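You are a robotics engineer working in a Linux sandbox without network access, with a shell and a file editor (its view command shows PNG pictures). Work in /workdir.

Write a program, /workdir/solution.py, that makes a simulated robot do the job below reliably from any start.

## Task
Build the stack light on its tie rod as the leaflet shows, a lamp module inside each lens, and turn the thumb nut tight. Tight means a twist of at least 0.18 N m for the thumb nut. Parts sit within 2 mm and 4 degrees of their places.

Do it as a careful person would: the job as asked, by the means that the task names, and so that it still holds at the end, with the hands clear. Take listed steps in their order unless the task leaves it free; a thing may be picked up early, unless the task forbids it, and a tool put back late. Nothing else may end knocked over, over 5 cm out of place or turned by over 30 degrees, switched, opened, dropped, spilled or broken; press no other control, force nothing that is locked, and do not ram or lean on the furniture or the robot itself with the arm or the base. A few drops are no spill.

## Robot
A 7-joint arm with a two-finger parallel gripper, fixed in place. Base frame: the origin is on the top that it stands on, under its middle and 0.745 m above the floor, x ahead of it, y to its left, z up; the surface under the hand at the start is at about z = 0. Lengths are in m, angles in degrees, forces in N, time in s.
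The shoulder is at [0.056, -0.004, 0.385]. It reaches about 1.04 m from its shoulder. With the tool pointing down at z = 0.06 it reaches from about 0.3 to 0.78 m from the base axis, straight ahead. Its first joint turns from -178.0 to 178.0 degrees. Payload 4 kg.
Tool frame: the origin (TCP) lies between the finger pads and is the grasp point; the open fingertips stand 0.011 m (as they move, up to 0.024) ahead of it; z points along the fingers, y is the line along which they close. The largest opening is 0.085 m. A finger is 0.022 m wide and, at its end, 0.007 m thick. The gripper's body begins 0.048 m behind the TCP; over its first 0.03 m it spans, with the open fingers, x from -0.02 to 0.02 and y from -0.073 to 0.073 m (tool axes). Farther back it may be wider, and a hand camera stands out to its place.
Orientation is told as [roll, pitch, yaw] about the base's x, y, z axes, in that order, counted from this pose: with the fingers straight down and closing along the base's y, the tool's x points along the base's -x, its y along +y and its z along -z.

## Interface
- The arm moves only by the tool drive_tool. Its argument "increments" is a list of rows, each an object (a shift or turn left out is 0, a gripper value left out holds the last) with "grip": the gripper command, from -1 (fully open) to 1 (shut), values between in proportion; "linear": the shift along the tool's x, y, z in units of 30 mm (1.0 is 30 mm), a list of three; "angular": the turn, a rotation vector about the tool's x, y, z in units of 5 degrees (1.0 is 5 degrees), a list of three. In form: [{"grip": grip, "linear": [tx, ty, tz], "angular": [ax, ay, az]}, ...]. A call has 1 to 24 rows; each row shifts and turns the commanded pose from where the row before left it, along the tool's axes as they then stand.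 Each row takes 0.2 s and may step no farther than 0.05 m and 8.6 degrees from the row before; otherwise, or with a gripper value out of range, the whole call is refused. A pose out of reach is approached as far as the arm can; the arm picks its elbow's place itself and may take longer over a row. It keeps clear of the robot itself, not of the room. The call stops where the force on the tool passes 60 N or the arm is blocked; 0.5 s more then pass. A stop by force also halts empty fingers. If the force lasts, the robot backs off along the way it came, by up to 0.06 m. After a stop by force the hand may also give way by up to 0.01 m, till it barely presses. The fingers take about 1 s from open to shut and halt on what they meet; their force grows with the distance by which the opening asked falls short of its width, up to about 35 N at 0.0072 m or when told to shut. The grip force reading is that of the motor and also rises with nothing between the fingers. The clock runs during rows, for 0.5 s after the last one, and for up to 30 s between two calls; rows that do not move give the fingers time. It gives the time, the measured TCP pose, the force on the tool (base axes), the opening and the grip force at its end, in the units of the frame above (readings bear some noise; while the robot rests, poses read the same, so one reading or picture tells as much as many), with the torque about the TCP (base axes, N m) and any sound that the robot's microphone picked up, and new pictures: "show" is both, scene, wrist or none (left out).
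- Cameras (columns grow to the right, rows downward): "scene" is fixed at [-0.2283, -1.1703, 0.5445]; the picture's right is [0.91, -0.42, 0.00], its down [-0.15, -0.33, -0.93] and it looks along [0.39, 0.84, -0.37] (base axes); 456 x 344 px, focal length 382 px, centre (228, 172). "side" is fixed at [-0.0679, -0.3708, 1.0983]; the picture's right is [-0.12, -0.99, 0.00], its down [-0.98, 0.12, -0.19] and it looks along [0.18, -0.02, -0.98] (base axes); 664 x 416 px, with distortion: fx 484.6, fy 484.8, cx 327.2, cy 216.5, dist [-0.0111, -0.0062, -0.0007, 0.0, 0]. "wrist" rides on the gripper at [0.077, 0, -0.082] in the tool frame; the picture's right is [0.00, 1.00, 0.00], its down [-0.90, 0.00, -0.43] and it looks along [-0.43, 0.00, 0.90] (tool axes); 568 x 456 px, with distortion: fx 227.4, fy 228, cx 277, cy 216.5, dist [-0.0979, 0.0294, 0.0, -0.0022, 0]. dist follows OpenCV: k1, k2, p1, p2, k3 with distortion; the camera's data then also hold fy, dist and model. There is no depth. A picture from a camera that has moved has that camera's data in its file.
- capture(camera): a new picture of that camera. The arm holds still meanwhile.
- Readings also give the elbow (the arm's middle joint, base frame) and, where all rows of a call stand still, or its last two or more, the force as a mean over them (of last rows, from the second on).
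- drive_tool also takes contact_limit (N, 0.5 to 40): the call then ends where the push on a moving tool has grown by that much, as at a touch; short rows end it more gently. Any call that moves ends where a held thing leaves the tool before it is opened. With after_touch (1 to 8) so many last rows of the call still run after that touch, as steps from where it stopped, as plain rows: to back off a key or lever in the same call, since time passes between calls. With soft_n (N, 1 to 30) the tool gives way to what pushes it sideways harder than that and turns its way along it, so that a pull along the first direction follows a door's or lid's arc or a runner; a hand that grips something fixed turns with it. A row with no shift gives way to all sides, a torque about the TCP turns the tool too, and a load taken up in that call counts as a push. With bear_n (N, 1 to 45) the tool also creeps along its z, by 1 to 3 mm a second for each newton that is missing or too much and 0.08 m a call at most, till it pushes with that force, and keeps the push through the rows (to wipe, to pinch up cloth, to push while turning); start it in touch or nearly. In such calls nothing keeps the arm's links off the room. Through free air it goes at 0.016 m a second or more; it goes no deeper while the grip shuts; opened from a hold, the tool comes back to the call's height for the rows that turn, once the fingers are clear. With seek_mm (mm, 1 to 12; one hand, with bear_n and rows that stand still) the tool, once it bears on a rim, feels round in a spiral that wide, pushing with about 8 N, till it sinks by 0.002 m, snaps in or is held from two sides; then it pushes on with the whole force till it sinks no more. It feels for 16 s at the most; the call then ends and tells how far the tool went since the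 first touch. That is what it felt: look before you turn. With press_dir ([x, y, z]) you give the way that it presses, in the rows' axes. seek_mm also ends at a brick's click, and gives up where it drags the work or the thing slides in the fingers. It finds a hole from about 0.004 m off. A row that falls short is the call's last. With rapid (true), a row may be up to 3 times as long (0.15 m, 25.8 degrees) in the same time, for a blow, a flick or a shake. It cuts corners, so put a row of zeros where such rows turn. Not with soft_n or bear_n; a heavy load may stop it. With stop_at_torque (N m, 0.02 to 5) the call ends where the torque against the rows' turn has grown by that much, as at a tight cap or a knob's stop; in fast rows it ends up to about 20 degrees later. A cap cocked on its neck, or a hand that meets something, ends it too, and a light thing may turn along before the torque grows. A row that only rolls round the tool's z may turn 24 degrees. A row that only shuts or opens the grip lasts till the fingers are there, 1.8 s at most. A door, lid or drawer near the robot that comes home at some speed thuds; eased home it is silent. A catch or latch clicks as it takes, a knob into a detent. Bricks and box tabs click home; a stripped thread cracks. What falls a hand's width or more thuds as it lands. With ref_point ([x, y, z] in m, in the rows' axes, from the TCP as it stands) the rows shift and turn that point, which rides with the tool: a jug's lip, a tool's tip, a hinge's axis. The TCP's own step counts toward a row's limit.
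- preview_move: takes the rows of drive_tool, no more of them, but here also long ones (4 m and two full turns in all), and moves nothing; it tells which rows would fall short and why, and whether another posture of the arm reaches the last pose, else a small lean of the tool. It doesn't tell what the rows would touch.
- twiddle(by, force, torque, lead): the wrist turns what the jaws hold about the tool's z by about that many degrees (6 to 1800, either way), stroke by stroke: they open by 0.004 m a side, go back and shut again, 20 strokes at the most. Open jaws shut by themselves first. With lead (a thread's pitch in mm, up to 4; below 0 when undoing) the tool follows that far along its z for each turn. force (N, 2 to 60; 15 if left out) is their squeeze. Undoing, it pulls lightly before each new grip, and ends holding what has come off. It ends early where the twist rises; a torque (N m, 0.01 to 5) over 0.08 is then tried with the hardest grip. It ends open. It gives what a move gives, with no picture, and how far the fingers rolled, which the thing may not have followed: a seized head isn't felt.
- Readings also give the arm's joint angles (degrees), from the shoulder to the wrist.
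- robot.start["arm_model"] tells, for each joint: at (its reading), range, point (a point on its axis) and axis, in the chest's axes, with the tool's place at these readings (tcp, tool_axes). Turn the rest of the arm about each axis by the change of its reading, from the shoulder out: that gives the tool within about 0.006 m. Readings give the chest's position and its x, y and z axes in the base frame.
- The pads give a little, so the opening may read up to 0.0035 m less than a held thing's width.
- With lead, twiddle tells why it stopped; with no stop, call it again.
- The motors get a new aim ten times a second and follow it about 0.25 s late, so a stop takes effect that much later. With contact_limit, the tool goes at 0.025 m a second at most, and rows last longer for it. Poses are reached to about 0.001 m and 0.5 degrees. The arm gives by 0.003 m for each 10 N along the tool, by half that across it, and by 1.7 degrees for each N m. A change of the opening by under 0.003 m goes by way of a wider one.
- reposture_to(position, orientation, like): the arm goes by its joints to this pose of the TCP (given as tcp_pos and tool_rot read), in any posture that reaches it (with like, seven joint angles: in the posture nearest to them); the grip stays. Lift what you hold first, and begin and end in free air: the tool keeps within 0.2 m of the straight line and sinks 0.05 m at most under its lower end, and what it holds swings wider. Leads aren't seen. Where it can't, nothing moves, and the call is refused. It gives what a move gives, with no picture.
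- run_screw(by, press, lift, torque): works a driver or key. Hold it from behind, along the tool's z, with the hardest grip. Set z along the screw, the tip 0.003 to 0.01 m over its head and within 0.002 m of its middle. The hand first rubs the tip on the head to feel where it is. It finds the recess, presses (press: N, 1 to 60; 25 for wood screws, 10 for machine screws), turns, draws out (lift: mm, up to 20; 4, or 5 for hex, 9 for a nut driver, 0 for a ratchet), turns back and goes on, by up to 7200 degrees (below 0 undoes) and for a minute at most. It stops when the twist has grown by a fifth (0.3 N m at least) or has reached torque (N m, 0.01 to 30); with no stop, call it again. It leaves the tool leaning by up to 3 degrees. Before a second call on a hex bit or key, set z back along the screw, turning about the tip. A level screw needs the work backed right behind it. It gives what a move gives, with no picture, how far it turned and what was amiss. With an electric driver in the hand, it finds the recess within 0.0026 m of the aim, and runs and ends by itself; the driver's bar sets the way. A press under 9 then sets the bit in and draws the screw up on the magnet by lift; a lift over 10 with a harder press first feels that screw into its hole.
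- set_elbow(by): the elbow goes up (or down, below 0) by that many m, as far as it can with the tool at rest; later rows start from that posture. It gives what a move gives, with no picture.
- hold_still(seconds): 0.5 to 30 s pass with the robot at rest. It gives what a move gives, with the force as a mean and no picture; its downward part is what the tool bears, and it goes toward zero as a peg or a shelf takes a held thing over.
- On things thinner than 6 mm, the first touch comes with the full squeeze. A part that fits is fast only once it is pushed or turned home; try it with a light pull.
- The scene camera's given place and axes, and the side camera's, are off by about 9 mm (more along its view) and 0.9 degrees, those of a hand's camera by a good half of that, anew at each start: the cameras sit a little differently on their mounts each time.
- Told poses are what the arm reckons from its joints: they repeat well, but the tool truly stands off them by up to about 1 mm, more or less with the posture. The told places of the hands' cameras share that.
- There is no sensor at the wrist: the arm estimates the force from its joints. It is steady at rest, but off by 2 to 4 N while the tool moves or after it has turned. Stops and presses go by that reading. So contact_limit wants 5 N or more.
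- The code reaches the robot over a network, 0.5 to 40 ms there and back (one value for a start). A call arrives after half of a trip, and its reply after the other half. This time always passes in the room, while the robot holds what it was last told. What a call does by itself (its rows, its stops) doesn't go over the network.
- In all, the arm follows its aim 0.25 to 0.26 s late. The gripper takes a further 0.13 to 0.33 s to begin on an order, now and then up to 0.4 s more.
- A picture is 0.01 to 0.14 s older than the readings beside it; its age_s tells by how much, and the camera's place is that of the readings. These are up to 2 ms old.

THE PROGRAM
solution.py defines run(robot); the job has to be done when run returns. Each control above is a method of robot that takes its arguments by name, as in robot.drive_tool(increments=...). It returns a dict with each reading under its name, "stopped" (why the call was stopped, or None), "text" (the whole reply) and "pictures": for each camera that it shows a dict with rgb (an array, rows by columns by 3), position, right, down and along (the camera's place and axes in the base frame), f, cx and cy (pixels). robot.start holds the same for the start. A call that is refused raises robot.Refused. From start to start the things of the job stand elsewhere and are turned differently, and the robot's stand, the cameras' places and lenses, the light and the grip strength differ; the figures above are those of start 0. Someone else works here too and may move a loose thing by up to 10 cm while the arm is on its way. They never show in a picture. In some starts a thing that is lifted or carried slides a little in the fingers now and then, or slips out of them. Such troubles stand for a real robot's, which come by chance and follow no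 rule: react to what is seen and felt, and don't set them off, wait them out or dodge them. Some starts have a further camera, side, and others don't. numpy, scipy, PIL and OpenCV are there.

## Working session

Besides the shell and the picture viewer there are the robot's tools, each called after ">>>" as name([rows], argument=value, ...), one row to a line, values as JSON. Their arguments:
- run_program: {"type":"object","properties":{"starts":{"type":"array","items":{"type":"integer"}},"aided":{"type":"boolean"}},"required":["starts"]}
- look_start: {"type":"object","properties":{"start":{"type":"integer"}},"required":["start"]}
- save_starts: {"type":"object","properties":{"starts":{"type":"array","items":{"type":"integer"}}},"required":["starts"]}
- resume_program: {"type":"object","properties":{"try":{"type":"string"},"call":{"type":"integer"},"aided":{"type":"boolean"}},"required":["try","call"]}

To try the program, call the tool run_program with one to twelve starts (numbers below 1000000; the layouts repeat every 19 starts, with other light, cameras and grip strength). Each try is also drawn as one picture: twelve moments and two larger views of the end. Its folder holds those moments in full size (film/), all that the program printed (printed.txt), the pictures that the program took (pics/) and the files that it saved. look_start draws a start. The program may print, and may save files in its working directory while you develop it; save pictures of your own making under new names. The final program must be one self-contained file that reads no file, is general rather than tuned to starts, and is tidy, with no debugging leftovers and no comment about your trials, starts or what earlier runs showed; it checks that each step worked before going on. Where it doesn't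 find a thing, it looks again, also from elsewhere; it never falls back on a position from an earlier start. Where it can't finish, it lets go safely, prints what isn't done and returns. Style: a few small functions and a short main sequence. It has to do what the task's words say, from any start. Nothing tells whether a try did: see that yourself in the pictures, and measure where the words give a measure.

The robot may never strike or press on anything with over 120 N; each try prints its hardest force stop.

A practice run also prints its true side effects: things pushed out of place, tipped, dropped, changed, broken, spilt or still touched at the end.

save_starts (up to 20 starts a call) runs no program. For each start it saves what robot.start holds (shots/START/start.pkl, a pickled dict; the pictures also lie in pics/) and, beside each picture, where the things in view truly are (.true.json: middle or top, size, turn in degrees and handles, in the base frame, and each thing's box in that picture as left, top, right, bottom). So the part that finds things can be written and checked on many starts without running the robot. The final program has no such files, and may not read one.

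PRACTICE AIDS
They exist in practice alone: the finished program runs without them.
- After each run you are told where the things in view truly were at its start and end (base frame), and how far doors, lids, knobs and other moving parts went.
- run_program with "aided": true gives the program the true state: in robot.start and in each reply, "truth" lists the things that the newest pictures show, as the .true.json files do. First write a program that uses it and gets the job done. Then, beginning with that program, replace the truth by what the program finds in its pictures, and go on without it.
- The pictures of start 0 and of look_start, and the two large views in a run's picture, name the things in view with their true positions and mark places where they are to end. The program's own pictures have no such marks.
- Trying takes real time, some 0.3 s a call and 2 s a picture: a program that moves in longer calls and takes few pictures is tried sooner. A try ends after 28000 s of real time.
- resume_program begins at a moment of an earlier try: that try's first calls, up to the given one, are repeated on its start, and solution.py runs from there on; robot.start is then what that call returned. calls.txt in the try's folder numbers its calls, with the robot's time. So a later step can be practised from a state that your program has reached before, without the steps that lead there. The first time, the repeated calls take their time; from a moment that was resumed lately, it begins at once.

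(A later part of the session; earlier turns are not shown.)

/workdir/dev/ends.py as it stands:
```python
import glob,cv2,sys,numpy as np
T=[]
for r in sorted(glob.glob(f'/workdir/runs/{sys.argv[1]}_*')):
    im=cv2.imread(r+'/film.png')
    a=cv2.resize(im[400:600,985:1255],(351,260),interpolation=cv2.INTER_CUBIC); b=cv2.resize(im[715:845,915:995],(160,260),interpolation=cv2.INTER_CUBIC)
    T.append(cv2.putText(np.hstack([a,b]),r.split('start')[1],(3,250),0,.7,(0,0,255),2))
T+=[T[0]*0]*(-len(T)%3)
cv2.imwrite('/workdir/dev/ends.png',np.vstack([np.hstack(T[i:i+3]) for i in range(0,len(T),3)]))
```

View /workdir/dev/ends.png

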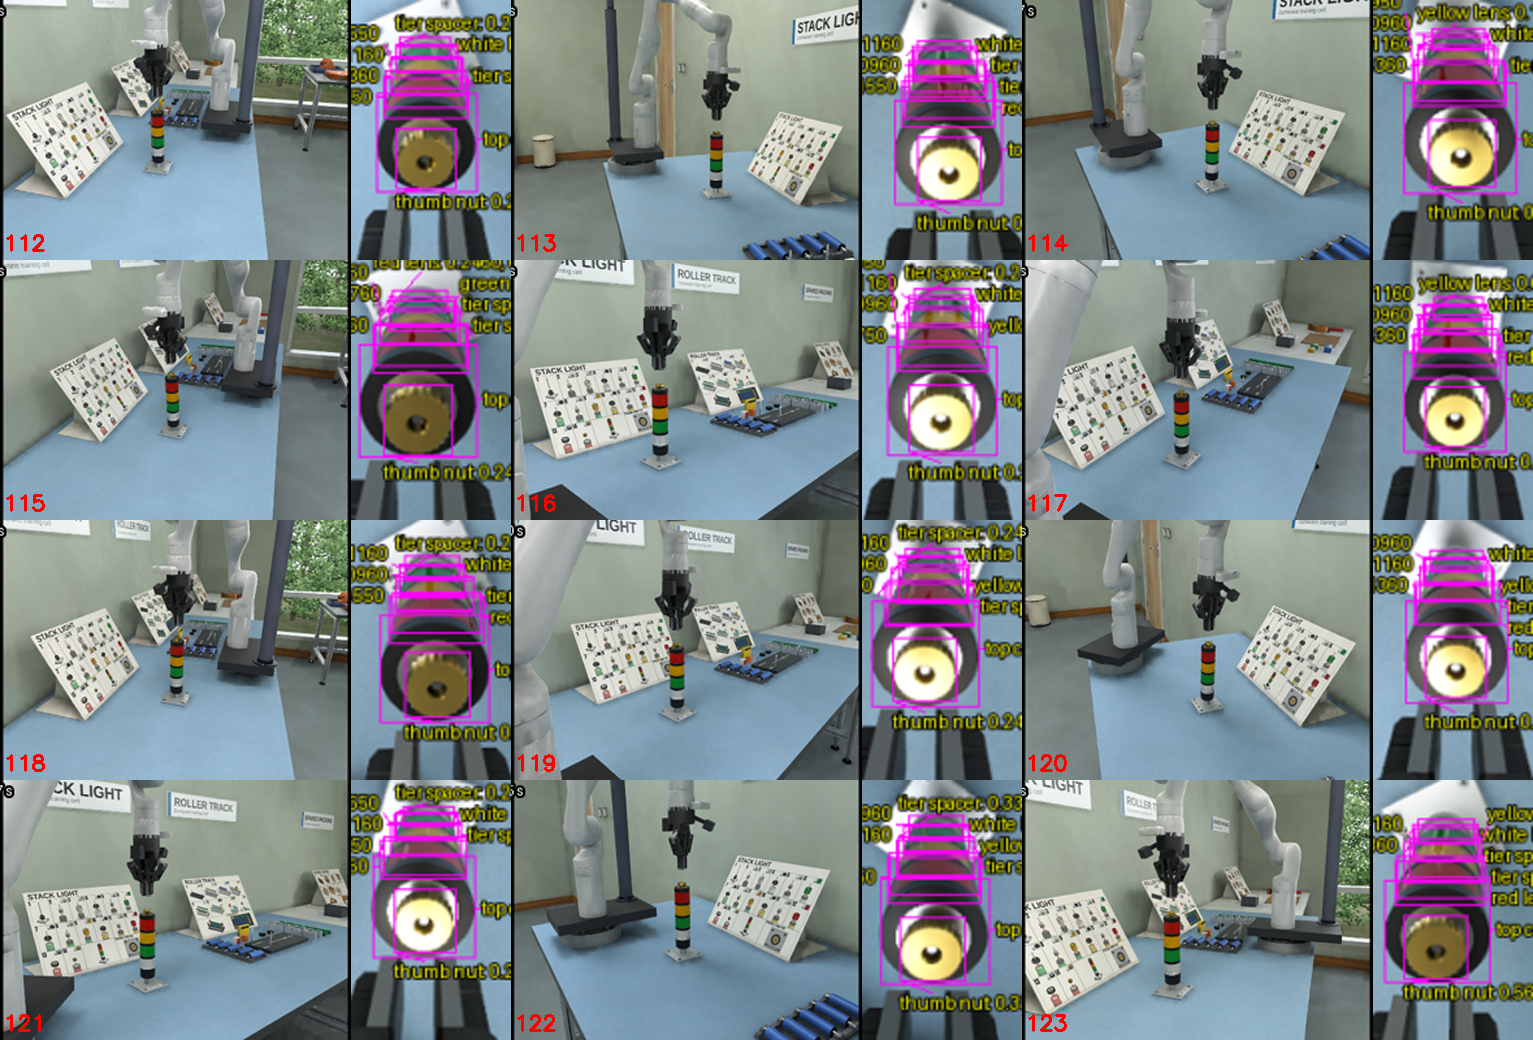

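>>> run_program(starts=[124,125,126,127,128,129,130,5003,27181,314159,777777,902210])

```text
start 124: the program ran to its end; ended at 954 s after 478 calls; force stops 0; side effects: none; picture: runs/046_start124/film.png
truly, at the start (base frame, m): lamp module middle [0.341, 0.133, 0.011], turned 17.0 degrees; white lens middle [0.546, 0.072, 0.016], turned 52.0 degrees; tier spacer middle [0.619, 0.212, 0.009], turned -140.0 degrees; lamp module middle [0.714, 0.281, 0.011], turned -70.0 degrees; green lens middle [0.61, 0.113, 0.016], turned -156.0 degrees; tier spacer middle [0.497, -0.149, 0.009], turned -42.0 degrees; lamp module middle [0.728, 0.175, 0.011], turned -76.0 degrees; yellow lens middle [0.532, 0.259, 0.016], turned 54.0 degrees; tier spacer middle [0.494, -0.011, 0.009], turned 32.0 degrees; lamp module middle [0.759, 0.383, 0.011], turned 34.0 degrees; red lens middle [0.402, 0.078, 0.016], turned 81.0 degrees; top cover middle [0.411, 0.247, 0.009], turned 86.0 degrees; thumb nut middle [0.644, 0.285, 0.007], turned 52.0 degrees
truly, at the end (base frame, m): lamp module middle [0.504, 0.155, 0.195], turned 98.0 degrees; white lens middle [0.503, 0.155, 0.076], turned -28.0 degrees; tier spacer middle [0.504, 0.155, 0.096], turned -98.0 degrees; lamp module middle [0.503, 0.155, 0.116], turned -61.0 degrees; green lens middle [0.503, 0.155, 0.116], turned -81.0 degrees; tier spacer middle [0.503, 0.155, 0.136], turned -76.0 degrees; lamp module middle [0.503, 0.155, 0.076], turned -62.0 degrees; yellow lens middle [0.503, 0.155, 0.155], turned 32.0 degrees; tier spacer middle [0.504, 0.155, 0.175], turned -33.0 degrees; lamp module middle [0.503, 0.155, 0.155], turned 38.0 degrees; red lens middle [0.503, 0.155, 0.195], turned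 95.0 degrees; top cover middle [0.503, 0.155, 0.215], turned 63.0 degrees; thumb nut middle [0.503, 0.155, 0.23], turned -92.0 degrees; stack light leaflet middle [0.739, -0.019, 0.133], turned -135.0 degrees

start 125: the program ran to its end; ended at 970 s after 478 calls; force stops 0; side effects: none; picture: runs/046_start125/film.png
truly, at the start (base frame, m): lamp module middle [0.293, -0.271, 0.011], turned 175.0 degrees; white lens middle [0.125, -0.324, 0.016], turned -31.0 degrees; tier spacer middle [0.358, -0.201, 0.009], turned 108.0 degrees; lamp module middle [0.209, -0.294, 0.011], turned -94.0 degrees; green lens middle [0.078, -0.488, 0.016], turned 163.0 degrees; tier spacer middle [0.162, -0.533, 0.009], turned -136.0 degrees; lamp module middle [0.295, -0.364, 0.011], turned 116.0 degrees; yellow lens middle [0.331, -0.453, 0.016], turned 164.0 degrees; tier spacer middle [0.3, -0.705, 0.009], turned 38.0 degrees; lamp module middle [0.381, -0.571, 0.011], turned -19.0 degrees; red lens middle [0.316, -0.562, 0.016], turned 161.0 degrees; top cover middle [0.365, -0.357, 0.009], turned 174.0 degrees; thumb nut middle [-0.009, -0.537, 0.007], turned -141.0 degrees
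truly, at the end (base frame, m): lamp module middle [0.196, -0.435, 0.116], turned 171.0 degrees; white lens middle [0.196, -0.435, 0.076], turned -6.0 degrees; tier spacer middle [0.196, -0.435, 0.096], turned 87.0 degrees; lamp module middle [0.196, -0.435, 0.155], turned -86.0 degrees; green lens middle [0.196, -0.436, 0.116], turned 113.0 degrees; tier spacer middle [0.196, -0.435, 0.175], turned 143.0 degrees; lamp module middle [0.195, -0.435, 0.076], turned 101.0 degrees; yellow lens middle [0.195, -0.435, 0.155], turned 140.0 degrees; tier spacer middle [0.196, -0.435, 0.136], turned 22.0 degrees; lamp module middle [0.196, -0.435, 0.195], turned -130.0 degrees; red lens middle [0.195, -0.434, 0.195], turned 134.0 degrees; top cover middle [0.196, -0.434, 0.214], turned 75.0 degrees; thumb nut middle [0.196, -0.435, 0.23], turned 76.0 degrees; stack light leaflet middle [0.516, -0.463, 0.133], turned -90.0 degrees

start 126: the program ran to its end; ended at 1060 s after 537 calls; force stops 0; side effects: none; picture: runs/046_start126/film.png
truly, at the start (base frame, m): lamp module middle [0.451, 0.196, 0.011], turned 109.0 degrees; white lens middle [0.581, 0.226, 0.016], turned -157.0 degrees; tier spacer middle [0.24, 0.226, 0.009], turned -128.0 degrees; lamp module middle [0.169, 0.223, 0.011], turned -81.0 degrees; green lens middle [0.485, -0.008, 0.016], turned -83.0 degrees; tier spacer middle [0.349, -0.063, 0.009], turned 117.0 degrees; lamp module middle [0.436, -0.085, 0.011], turned -136.0 degrees; yellow lens middle [0.599, 0.024, 0.016], turned -65.0 degrees; tier spacer middle [0.734, 0.262, 0.009], turned -52.0 degrees; lamp module middle [0.363, 0.176, 0.011], turned 116.0 degrees; red lens middle [0.676, 0.089, 0.016],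 turned -91.0 degrees; top cover middle [0.241, 0.035, 0.009], turned -73.0 degrees; thumb nut middle [0.375, 0.24, 0.007], turned 143.0 degrees
truly, at the end (base frame, m): lamp module middle [0.435, 0.096, 0.195], turned 78.0 degrees; white lens middle [0.435, 0.096, 0.076], turned 173.0 degrees; tier spacer middle [0.435, 0.096, 0.096], turned 178.0 degrees; lamp module middle [0.434, 0.095, 0.076], turned 165.0 degrees; green lens middle [0.435, 0.096, 0.116], turned -59.0 degrees; tier spacer middle [0.435, 0.097, 0.136], turned 22.0 degrees; lamp module middle [0.435, 0.096, 0.116], turned -101.0 degrees; yellow lens middle [0.435, 0.096, 0.155], turned -43.0 degrees; tier spacer middle [0.435, 0.096, 0.175], turned -94.0 degrees; lamp module middle [0.435, 0.096, 0.155], turned -18.0 degrees; red lens middle [0.434, 0.096, 0.195], turned -128.0 degrees; top cover middle [0.434, 0.096, 0.215], turned -159.0 degrees; thumb nut middle [0.435, 0.096, 0.23], turned 97.0 degrees; stack light leaflet middle [0.378, 0.418, 0.133], turned 1.0 degrees
Setback: stopped in row 14: the held thing left the tool; the commanded pose is now the measured one
Setback: the tier spacer is not in its place
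Setback: the fingers missed the lamp module
Setback: the lamp module is not in its place

start 127: the program ran to its end; ended at 1006 s after 516 calls; force stops 0; side effects: none; picture: runs/046_start127/film.png
truly, at the start (base frame, m): lamp module middle [0.378, -0.189, 0.011], turned 163.0 degrees; white lens middle [0.166, -0.672, 0.016], turned -35.0 degrees; tier spacer middle [0.068, -0.442, 0.009], turned -115.0 degrees; lamp module middle [0.207, -0.244, 0.011], turned 141.0 degrees; green lens middle [0.244, -0.515, 0.016], turned -152.0 degrees; tier spacer middle [0.148, -0.483, 0.009], turned -106.0 degrees; lamp module middle [0.409, -0.29, 0.011], turned 61.0 degrees; yellow lens middle [0.416, -0.366, 0.016], turned 108.0 degrees; tier spacer middle [0.321, -0.556, 0.009], turned -108.0 degrees; lamp module middle [0.319, -0.283, 0.011], turned -53.0 degrees; red lens middle [0.413, -0.679, 0.016], turned -178.0 degrees; top cover middle [0.334, -0.463, 0.009], turned -41.0 degrees; thumb nut middle [0.04, -0.347, 0.007], turned 91.0 degrees
truly, at the end (base frame, m): lamp module middle [0.245, -0.385, 0.116], turned 143.0 degrees; white lens middle [0.246, -0.385, 0.076], turned -10.0 degrees; tier spacer middle [0.246, -0.385, 0.096], turned -20.0 degrees; lamp module middle [0.246, -0.386, 0.155], turned 160.0 degrees; green lens middle [0.246, -0.385, 0.116], turned 133.0 degrees; tier spacer middle [0.246, -0.386, 0.136], turned -156.0 degrees; lamp module middle [0.246, -0.384, 0.195], turned -117.0 degrees; yellow lens middle [0.246, -0.386, 0.155], turned 66.0 degrees; tier spacer middle [0.246, -0.385, 0.175], turned 171.0 degrees; lamp module middle [0.245, -0.386, 0.076], turned -62.0 degrees; red lens middle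 [0.246, -0.385, 0.195], turned 108.0 degrees; top cover middle [0.246, -0.384, 0.215], turned 178.0 degrees; thumb nut middle [0.246, -0.385, 0.23], turned -7.0 degrees; stack light leaflet middle [0.577, -0.383, 0.133], turned -89.0 degrees

start 128: the program ran to its end; ended at 992 s after 459 calls; force stops 0; side effects: none; picture: runs/046_start128/film.png
truly, at the start (base frame, m): lamp module middle [0.484, -0.066, 0.011], turned 107.0 degrees; white lens middle [0.316, 0.282, 0.016], turned -127.0 degrees; tier spacer middle [0.769, 0.296, 0.009], turned 15.0 degrees; lamp module middle [0.728, 0.231, 0.011], turned 23.0 degrees; green lens middle [0.634, 0.102, 0.016], turned -75.0 degrees; tier spacer middle [0.497, 0.288, 0.009], turned -10.0 degrees; lamp module middle [0.612, 0.193, 0.011], turned -42.0 degrees; yellow lens middle [0.372, -0.05, 0.016], turned -96.0 degrees; tier spacer middle [0.493, 0.026, 0.009], turned 76.0 degrees; lamp module middle [0.344, 0.124, 0.011], turned 117.0 degrees; red lens middle [0.429, -0.18, 0.016], turned -146.0 degrees; top cover middle [0.72, 0.135, 0.009], turned 60.0 degrees; thumb nut middle [0.418, 0.321, 0.007], turned -5.0 degrees; stack light leaflet middle [0.731, -0.088, 0.133], turned -134.0 degrees
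truly, at the end (base frame, m): lamp module middle [0.502, 0.155, 0.116], turned 136.0 degrees; white lens middle [0.503, 0.155, 0.076], turned 109.0 degrees; tier spacer middle [0.502, 0.155, 0.096], turned 27.0 degrees; lamp module middle [0.503, 0.154, 0.076], turned 33.0 degrees; green lens middle [0.503, 0.155, 0.116], turned -22.0 degrees; tier spacer middle [0.503, 0.155, 0.136], turned -31.0 degrees; lamp module middle [0.503, 0.155, 0.155], turned -8.0 degrees; yellow lens middle [0.503, 0.155, 0.155], turned -50.0 degrees; tier spacer middle [0.502, 0.155, 0.175], turned 85.0 degrees; lamp module middle [0.502, 0.154, 0.195], turned -163.0 degrees; red lens middle [0.502, 0.154, 0.195], turned -104.0 degrees; top cover middle [0.503, 0.154, 0.215], turned 69.0 degrees; thumb nut middle [0.503, 0.155, 0.23], turned -169.0 degrees; stack light leaflet middle [0.731, -0.088, 0.133], turned -134.0 degrees

start 129: the program ran to its end; ended at 1092 s after 546 calls; force stops 0; side effects: none; picture: runs/046_start129/film.png
truly, at the start (base frame, m): lamp module middle [0.678, 0.092, 0.011], turned -136.0 degrees; white lens middle [0.462, 0.1, 0.016], turned -40.0 degrees; tier spacer middle [0.443, 0.299, 0.009], turned -13.0 degrees; lamp module middle [0.559, 0.305, 0.011], turned -86.0 degrees; green lens middle [0.725, -0.001, 0.016], turned 79.0 degrees; tier spacer middle [0.805, 0.262, 0.009], turned 154.0 degrees; lamp module middle [0.294, 0.286, 0.011], turned -5.0 degrees; yellow lens middle [0.588, 0.171, 0.016], turned 74.0 degrees; tier spacer middle [0.536, 0.371, 0.009], turned 158.0 degrees; lamp module middle [0.68, 0.146, 0.011], turned 65.0 degrees; red lens middle [0.557, 0.064, 0.016], turned 159.0 degrees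; top cover middle [0.37, 0.074, 0.009], turned 105.0 degrees; thumb nut middle [0.638, 0.275, 0.007], turned 10.0 degrees
truly, at the end (base frame, m): lamp module middle [0.486, 0.196, 0.076], turned -81.0 degrees; white lens middle [0.485, 0.195, 0.076], turned -116.0 degrees; tier spacer middle [0.485, 0.196, 0.096], turned -37.0 degrees; lamp module middle [0.485, 0.196, 0.155], turned 136.0 degrees; green lens middle [0.485, 0.195, 0.116], turned 126.0 degrees; tier spacer middle [0.485, 0.196, 0.136], turned 147.0 degrees; lamp module middle [0.485, 0.196, 0.116], turned 16.0 degrees; yellow lens middle [0.485, 0.195, 0.155], turned -74.0 degrees; tier spacer middle [0.485, 0.196, 0.175], turned 98.0 degrees; lamp module middle [0.485, 0.196, 0.195], turned 17.0 degrees; red lens middle [0.485, 0.195, 0.195], turned 145.0 degrees; top cover middle [0.485, 0.196, 0.215], turned 119.0 degrees; thumb nut middle [0.485, 0.196, 0.23], turned -139.0 degrees; stack light leaflet middle [0.49, 0.523, 0.133], turned 2.0 degrees
Setback: the lamp module is not where it was
Setback: the lamp module is not in its place

start 130: the program ran to its end; ended at 1052 s after 554 calls; force stops 0; side effects: none; picture: runs/046_start130/film.png
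truly, at the start (base frame, m): lamp module middle [0.011, -0.464, 0.011], turned 147.0 degrees; white lens middle [0.305, -0.55, 0.016], turned -156.0 degrees; tier spacer middle [0.199, -0.503, 0.009], turned 43.0 degrees; lamp module middle [0.069, -0.341, 0.011], turned 132.0 degrees; green lens middle [0.22, -0.674, 0.016], turned 111.0 degrees; tier spacer middle [0.066, -0.235, 0.009], turned 140.0 degrees; lamp module middle [0.304, -0.137, 0.011], turned -34.0 degrees; yellow lens middle [0.141, -0.633, 0.016], turned 128.0 degrees; tier spacer middle [0.297, -0.372, 0.009], turned -51.0 degrees; lamp module middle [0.222, -0.288, 0.011], turned 77.0 degrees; red lens middle [-0.052, -0.475, 0.016], turned 171.0 degrees; top cover middle [0.28, -0.27, 0.009], turned -173.0 degrees; thumb nut middle [0.087, -0.442, 0.007], turned 87.0 degrees
truly, at the end (base frame, m): lamp module middle [0.146, -0.384, 0.076], turned -134.0 degrees; white lens middle [0.146, -0.385, 0.076], turned 93.0 degrees; tier spacer middle [0.146, -0.385, 0.136], turned -77.0 degrees; lamp module middle [0.146, -0.385, 0.195], turned -51.0 degrees; green lens middle [0.146, -0.385, 0.116], turned -14.0 degrees; tier spacer middle [0.146, -0.385, 0.096], turned 175.0 degrees; lamp module middle [0.146, -0.384, 0.155], turned -34.0 degrees; yellow lens middle [0.146, -0.385, 0.155], turned 62.0 degrees; tier spacer middle [0.146, -0.385, 0.175], turned 130.0 degrees; lamp module middle [0.146, -0.386, 0.116], turned 86.0 degrees; red lens middle [0.147, -0.385, 0.195], turned -129.0 degrees; top cover middle [0.147, -0.384, 0.215], turned 161.0 degrees; thumb nut middle [0.146, -0.385, 0.23], turned -19.0 degrees; stack light leaflet middle [0.473, -0.403, 0.133], turned -92.0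 degrees

start 5003: the program ran to its end; ended at 1012 s after 516 calls; force stops 0; side effects: none; picture: runs/046_start5003/film.png
truly, at the start (base frame, m): lamp module middle [0.398, -0.112, 0.011], turned 149.0 degrees; white lens middle [0.327, -0.281, 0.016], turned -108.0 degrees; tier spacer middle [0.391, 0.116, 0.009], turned 170.0 degrees; lamp module middle [0.408, -0.019, 0.011], turned -130.0 degrees; green lens middle [0.779, -0.271, 0.016], turned 96.0 degrees; tier spacer middle [0.361, -0.2, 0.009], turned -52.0 degrees; lamp module middle [0.336, -0.028, 0.011], turned -124.0 degrees; yellow lens middle [0.568, -0.337, 0.016], turned 85.0 degrees; tier spacer middle [0.63, -0.259, 0.009], turned -37.0 degrees; lamp module middle [0.558, 0.061, 0.011], turned -117.0 degrees; red lens middle [0.601, -0.025, 0.016], turned -147.0 degrees; top cover middle [0.305, -0.118, 0.009], turned -129.0 degrees; thumb nut middle [0.479, -0.264, 0.007], turned 119.0 degrees
truly, at the end (base frame, m): lamp module middle [0.481, -0.133, 0.076], turned 165.0 degrees; white lens middle [0.482, -0.134, 0.076], turned -73.0 degrees; tier spacer middle [0.482, -0.134, 0.175], turned -173.0 degrees; lamp module middle [0.482, -0.134, 0.116], turned -131.0 degrees; green lens middle [0.482, -0.135, 0.116], turned 36.0 degrees; tier spacer middle [0.482, -0.134, 0.096], turned -27.0 degrees; lamp module middle [0.482, -0.134, 0.155], turned -111.0 degrees; yellow lens middle [0.482, -0.134, 0.155], turned 50.0 degrees; tier spacer middle [0.482, -0.134, 0.136], turned -114.0 degrees; lamp module middle [0.481, -0.134, 0.195], turned 145.0 degrees; red lens middle [0.481, -0.134, 0.195], turned 157.0 degrees; top cover middle [0.481, -0.134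, 0.214], turned -112.0 degrees; thumb nut middle [0.482, -0.134, 0.23], turned -27.0 degrees; stack light leaflet middle [0.713, 0.092, 0.133], turned -45.0 degrees
Setback: stopped in row 8: the held thing left the tool; the commanded pose is now the measured one
Setback: the tier spacer is not in its place

start 27181: the program ran to its end; ended at 1010 s after 523 calls; force stops 0; side effects: none; picture: runs/046_start27181/film.png
truly, at the start (base frame, m): lamp module middle [0.293, -0.271, 0.011], turned 175.0 degrees; white lens middle [0.125, -0.324, 0.016], turned -31.0 degrees; tier spacer middle [0.358, -0.201, 0.009], turned 108.0 degrees; lamp module middle [0.209, -0.294, 0.011], turned -94.0 degrees; green lens middle [0.078, -0.488, 0.016], turned 163.0 degrees; tier spacer middle [0.162, -0.533, 0.009], turned -136.0 degrees; lamp module middle [0.295, -0.364, 0.011], turned 116.0 degrees; yellow lens middle [0.331, -0.453, 0.016], turned 164.0 degrees; tier spacer middle [0.3, -0.705, 0.009], turned 38.0 degrees; lamp module middle [0.381, -0.571, 0.011], turned -19.0 degrees; red lens middle [0.316, -0.562, 0.016], turned 161.0 degrees; top cover middle [0.365, -0.357, 0.009], turned 174.0 degrees; thumb nut middle [-0.009, -0.537, 0.007], turned -141.0 degrees
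truly, at the end (base frame, m): lamp module middle [0.197, -0.435, 0.116], turned 171.0 degrees; white lens middle [0.197, -0.435, 0.076], turned -6.0 degrees; tier spacer middle [0.197, -0.435, 0.096], turned 122.0 degrees; lamp module middle [0.196, -0.435, 0.155], turned -85.0 degrees; green lens middle [0.197, -0.435, 0.116], turned 112.0 degrees; tier spacer middle [0.197, -0.436, 0.175], turned 144.0 degrees; lamp module middle [0.197, -0.435, 0.076], turned 101.0 degrees; yellow lens middle [0.197, -0.435, 0.155], turned 141.0 degrees; tier spacer middle [0.197, -0.436, 0.136], turned -46.0 degrees; lamp module middle [0.196, -0.436, 0.195], turned -130.0 degrees; red lens middle [0.197, -0.436, 0.195], turned 136.0 degrees; top cover middle [0.196, -0.435, 0.215], turned 76.0 degrees; thumb nut middle [0.196, -0.435, 0.23], turned 97.0 degrees; stack light leaflet middle [0.516, -0.463, 0.133], turned -90.0 degrees
Setback: stopped in row 7: the held thing left the tool; the commanded pose is now the measured one
Setback: the tier spacer is not in its place

start 314159: the program ran to its end; ended at 964 s after 488 calls; force stops 0; side effects: none; picture: runs/046_start314159/film.png
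truly, at the start (base frame, m): lamp module middle [0.378, -0.188, 0.011], turned 163.0 degrees; white lens middle [0.167, -0.671, 0.016], turned -35.0 degrees; tier spacer middle [0.068, -0.442, 0.009], turned -115.0 degrees; lamp module middle [0.207, -0.244, 0.011], turned 141.0 degrees; green lens middle [0.245, -0.515, 0.016], turned -152.0 degrees; tier spacer middle [0.148, -0.483, 0.009], turned -106.0 degrees; lamp module middle [0.409, -0.289, 0.011], turned 61.0 degrees; yellow lens middle [0.416, -0.366, 0.016], turned 108.0 degrees; tier spacer middle [0.322, -0.556, 0.009], turned -108.0 degrees; lamp module middle [0.319, -0.282, 0.011], turned -53.0 degrees; red lens middle [0.413, -0.679, 0.016], turned -178.0 degrees; top cover middle [0.334, -0.463, 0.009], turned -41.0 degrees; thumb nut middle [0.04, -0.347, 0.007], turned 91.0 degrees
truly, at the end (base frame, m): lamp module middle [0.247, -0.385, 0.116], turned 138.0 degrees; white lens middle [0.246, -0.385, 0.076], turned -10.0 degrees; tier spacer middle [0.247, -0.385, 0.096], turned -20.0 degrees; lamp module middle [0.247, -0.385, 0.155], turned 161.0 degrees; green lens middle [0.247, -0.385, 0.116], turned 133.0 degrees; tier spacer middle [0.246, -0.386, 0.136], turned -11.0 degrees; lamp module middle [0.246, -0.385, 0.195], turned 29.0 degrees; yellow lens middle [0.247, -0.386, 0.155], turned 67.0 degrees; tier spacer middle [0.247, -0.385, 0.175], turned 171.0 degrees; lamp module middle [0.246, -0.385, 0.076], turned -63.0 degrees; red lens middle [0.247, -0.385, 0.195], turned 105.0 degrees; top cover middle [0.247, -0.385, 0.215], turned 179.0 degrees; thumb nut middle [0.246, -0.385, 0.23], turned -7.0 degrees; stack light leaflet middle [0.578, -0.382, 0.133], turned -89.0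 degrees

start 777777: the program ran to its end; ended at 965 s after 492 calls; force stops 0; side effects: none; picture: runs/046_start777777/film.png
truly, at the start (base frame, m): lamp module middle [0.451, 0.196, 0.011], turned 109.0 degrees; white lens middle [0.581, 0.226, 0.016], turned -157.0 degrees; tier spacer middle [0.24, 0.226, 0.009], turned -128.0 degrees; lamp module middle [0.169, 0.223, 0.011], turned -81.0 degrees; green lens middle [0.485, -0.008, 0.016], turned -83.0 degrees; tier spacer middle [0.349, -0.063, 0.009], turned 117.0 degrees; lamp module middle [0.436, -0.085, 0.011], turned -136.0 degrees; yellow lens middle [0.599, 0.024, 0.016], turned -65.0 degrees; tier spacer middle [0.734, 0.262, 0.009], turned -52.0 degrees; lamp module middle [0.363, 0.176, 0.011], turned 116.0 degrees; red lens middle [0.676, 0.089, 0.016], turned -91.0 degrees; top cover middle [0.241, 0.035, 0.009], turned -73.0 degrees; thumb nut middle [0.375, 0.24, 0.007], turned 143.0 degrees
truly, at the end (base frame, m): lamp module middle [0.435, 0.096, 0.155], turned -177.0 degrees; white lens middle [0.435, 0.096, 0.076], turned 172.0 degrees; tier spacer middle [0.435, 0.096, 0.136], turned -178.0 degrees; lamp module middle [0.436, 0.096, 0.076], turned 165.0 degrees; green lens middle [0.436, 0.096, 0.116], turned -58.0 degrees; tier spacer middle [0.435, 0.096, 0.175], turned 18.0 degrees; lamp module middle [0.436, 0.096, 0.116], turned -107.0 degrees; yellow lens middle [0.435, 0.096, 0.155], turned -37.0 degrees; tier spacer middle [0.436, 0.096, 0.096], turned -77.0 degrees; lamp module middle [0.435, 0.095, 0.195], turned -157.0 degrees; red lens middle [0.436, 0.096, 0.195], turned -115.0 degrees; top cover middle [0.436, 0.096, 0.215], turned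 -154.0 degrees; thumb nut middle [0.435, 0.096, 0.23], turned 103.0 degrees; stack light leaflet middle [0.378, 0.418, 0.133], turned 1.0 degrees

start 902210: the program ran to its end; ended at 893 s after 436 calls; force stops 0; side effects: none; picture: runs/046_start902210/film.png
truly, at the start (base frame, m): lamp module middle [0.484, -0.066, 0.011], turned 107.0 degrees; white lens middle [0.316, 0.282, 0.016], turned -127.0 degrees; tier spacer middle [0.769, 0.296, 0.009], turned 15.0 degrees; lamp module middle [0.728, 0.231, 0.011], turned 23.0 degrees; green lens middle [0.634, 0.102, 0.016], turned -75.0 degrees; tier spacer middle [0.497, 0.288, 0.009], turned -10.0 degrees; lamp module middle [0.612, 0.193, 0.011], turned -42.0 degrees; yellow lens middle [0.372, -0.05, 0.016], turned -96.0 degrees; tier spacer middle [0.493, 0.026, 0.009], turned 76.0 degrees; lamp module middle [0.344, 0.124, 0.011], turned 117.0 degrees; red lens middle [0.429, -0.18, 0.016], turned -146.0 degrees; top cover middle [0.72, 0.135, 0.009], turned 60.0 degrees; thumb nut middle [0.418, 0.321, 0.007], turned -5.0 degrees
truly, at the end (base frame, m): lamp module middle [0.502, 0.155, 0.116], turned 138.0 degrees; white lens middle [0.503, 0.155, 0.076], turned -146.0 degrees; tier spacer middle [0.503, 0.155, 0.096], turned 31.0 degrees; lamp module middle [0.503, 0.155, 0.076], turned 33.0 degrees; green lens middle [0.503, 0.154, 0.116], turned -18.0 degrees; tier spacer middle [0.503, 0.154, 0.136], turned -22.0 degrees; lamp module middle [0.503, 0.155, 0.155], turned -4.0 degrees; yellow lens middle [0.503, 0.155, 0.155], turned -46.0 degrees; tier spacer middle [0.503, 0.154, 0.175], turned 90.0 degrees; lamp module middle [0.503, 0.154, 0.195], turned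 -180.0 degrees; red lens middle [0.503, 0.154, 0.195], turned -102.0 degrees; top cover middle [0.503, 0.154, 0.215], turned 74.0 degrees; thumb nut middle [0.503, 0.155, 0.23], turned -163.0 degrees; stack light leaflet middle [0.731, -0.088, 0.133], turned -134.0 degrees
```

```bash
cd /workdir; python3 dev/ends.py 046; cmp solution.py runs/046_start124/solution.py && cmp solution.py runs/045_start112/solution.py && echo same; grep -n -E "open\(|\.load|\.save|imwrite|#DEV|truth" solution.py; grep -l -E "Not " runs/04[56]*/printed.txt; grep -l "left the tool" runs/04[56]*/printed.txt | wc -l; for r in runs/04[56]*; do echo -n "${r##*start}:$(grep -c twiddle $r/calls.txt) "; done; echo; sed -n '/^def wind_back/,$p' solution.py
```

```text
same
7
112:13 113:12 114:12 115:12 116:12 117:13 118:12 119:13 120:12 121:12 122:12 123:12 124:13 125:12 126:12 127:12 128:13 129:12 130:12 27181:12 314159:12 5003:13 777777:12 902210:12 
def wind_back(arm):
    """Goes round the nut with open fingers for a new stroke."""
    arm.grip(2 * NUT.radius + PLAY)
    arm.roll(90, NUT_DOWN + hold_point(2 * NUT.radius, arm.axes)[2])


def nip_up(arm):
    """Turns the nut on with the hardest grip. Where that grip is weak the pads slip, so it takes more strokes."""
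    for _ in range(5):
        wind_back(arm)
        arm.grip(0)
        firm = arm.reply["gripper_force"] > 30
        arm.roll(70 if firm else 0, arm.pos[2], steps=24)
        if firm:
            break


def tighten(arm, bench):
    """Turns the nut until the twist is high enough, nips it up, and tells whether it is down on the cover."""
    arm.grip(2 * NUT.radius + PLAY)
    arm.feel(bench.rod + NUT_DOWN * UP + hold_point(2 * NUT.radius, arm.axes), 0.005)
    for margin in [0.07] * 16 + [0.02] * 4:
        wind_back(arm)
        arm.note(arm.robot.twiddle(by=180, force=35, torque=TIGHT + margin, lead=1.0))
        why = arm.reply["stopped"] or ""
        if "nothing" in why:
            return False
        tight = "torque asked" in why or any(float(twist) > TIGHT for twist in re.findall(r"([\d.]+) N m", why))
        if tight:
            break
    nip_up(arm)
    down = press_home(arm, bench, NUT, NUT_DOWN) < PROUD
    if down and not tight:
        print(f"Not confirmed: the thumb nut is down, but the pads slipped before the twist read {TIGHT} N m")
    return down


def take_off(arm, bench, kind, height):
    """Takes a part that sits badly off the rod again."""
    pos = bench.rod + height * UP + hold_point(2 * kind.radius, arm.axes)
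    arm.grip(WIDE)
    arm.feel(pos + (kind.height + 0.012) * UP, 0.01)
    arm.feel(pos, 0.005)
    arm.grip(2 * kind.radius - SQUEEZE)
    attempt(3, empty_hand, arm, bench, kind)


def empty_hand(arm, bench, kind):
    """Puts down what the hand still holds, and looks from above for what has fallen."""
    bench.fallen.add(kind)
    if arm.holds() and arm.feel(above(arm.pos), 0.01, force=25):
        set_down(arm, bench, kind)
    arm.grip(2 * kind.radius + PLAY)
    arm.rise()
    arm.grip(WIDE)
    bench.learn(bench.view())


def attempt(tries, step, arm, *details):
    """Runs a step until it goes through, and tells whether it did."""
    for _ in range(tries):
        try:
            step(arm, *details)
            return True
        except (Setback, arm.robot.Refused) as setback:
            print("Setback:", setback)
    return False


def assemble(arm, bench, kind, seat):
    """Puts a part on the rod and makes sure by touch that it is in its place."""
    if not attempt(1, slide_on, arm, bench, kind, seat):
        attempt(3, empty_hand, arm, bench, kind)
    gap = press_home(arm, bench, kind, seat)
    if not -0.004 < gap < PROUD or (kind is NUT and not tighten(arm, bench)):
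        if gap > -0.008:
            take_off(arm, bench, kind, seat + gap)
        raise Setback(f"the {kind.name} is not in its place")


def run(robot):
    arm, bench = Arm(robot), Bench(robot)
    if attempt(2, survey, arm, bench):
        while bench.todo and attempt(8, assemble, arm, bench, *bench.todo[0]):
            bench.todo.pop(0)
    attempt(2, Arm.rise, arm)
    if bench.todo:
        print("Not done: still to be fitted are", ", ".join(kind.name for kind, _ in bench.todo))
```

View /workdir/dev/ends.png

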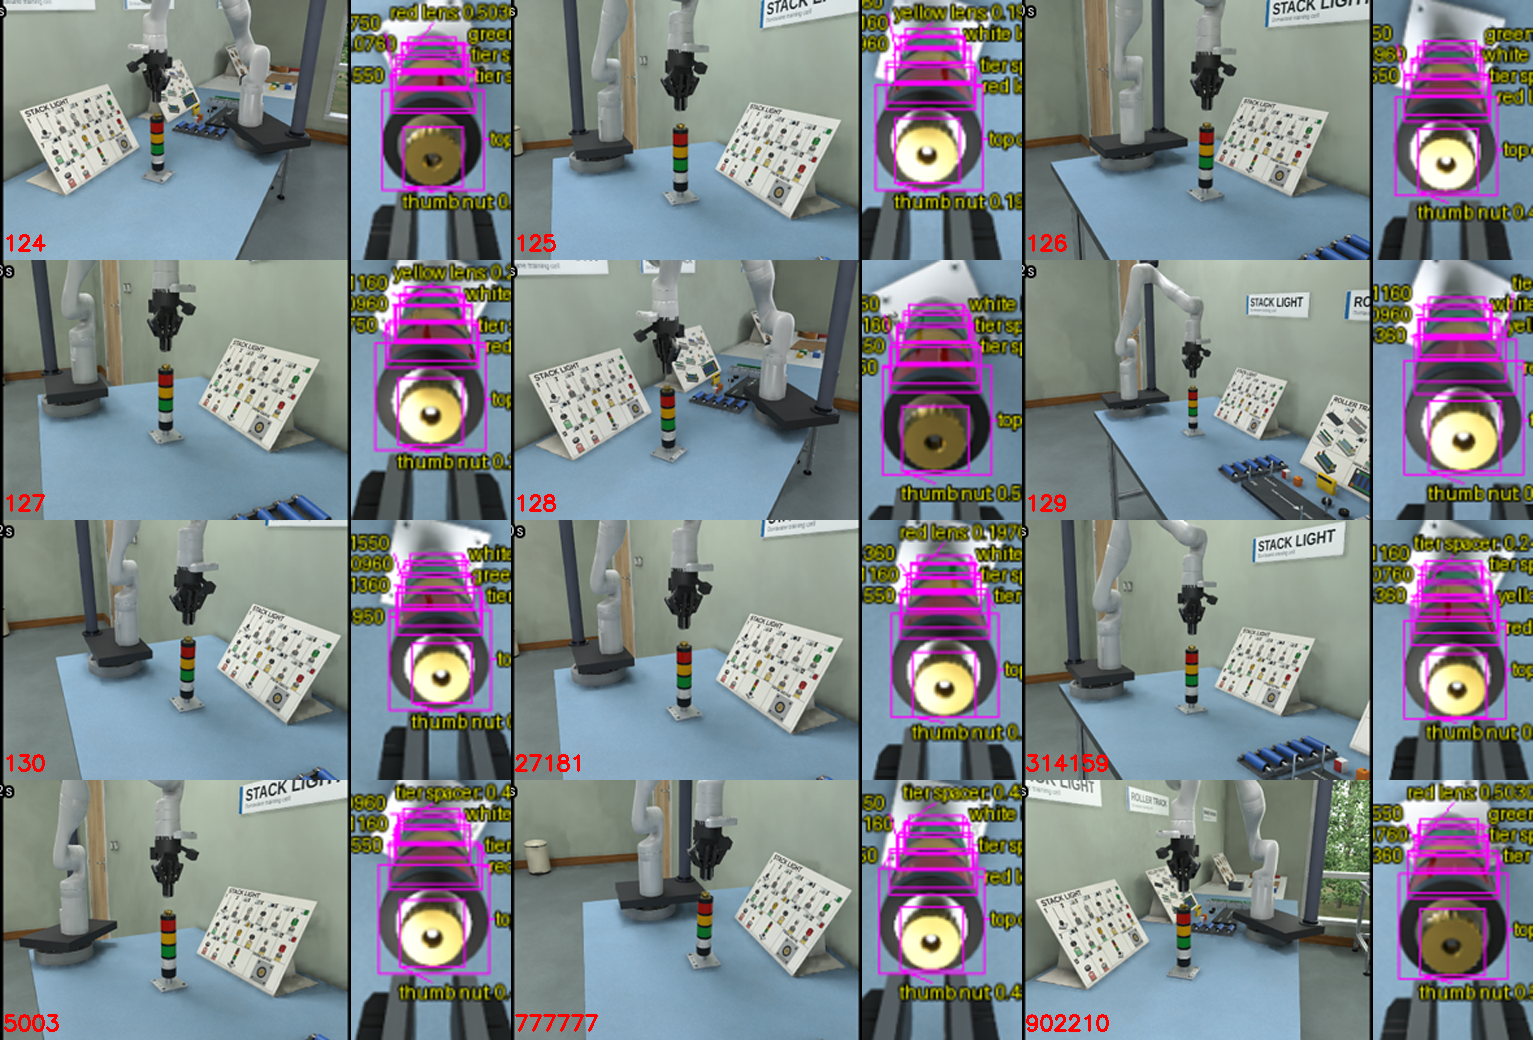

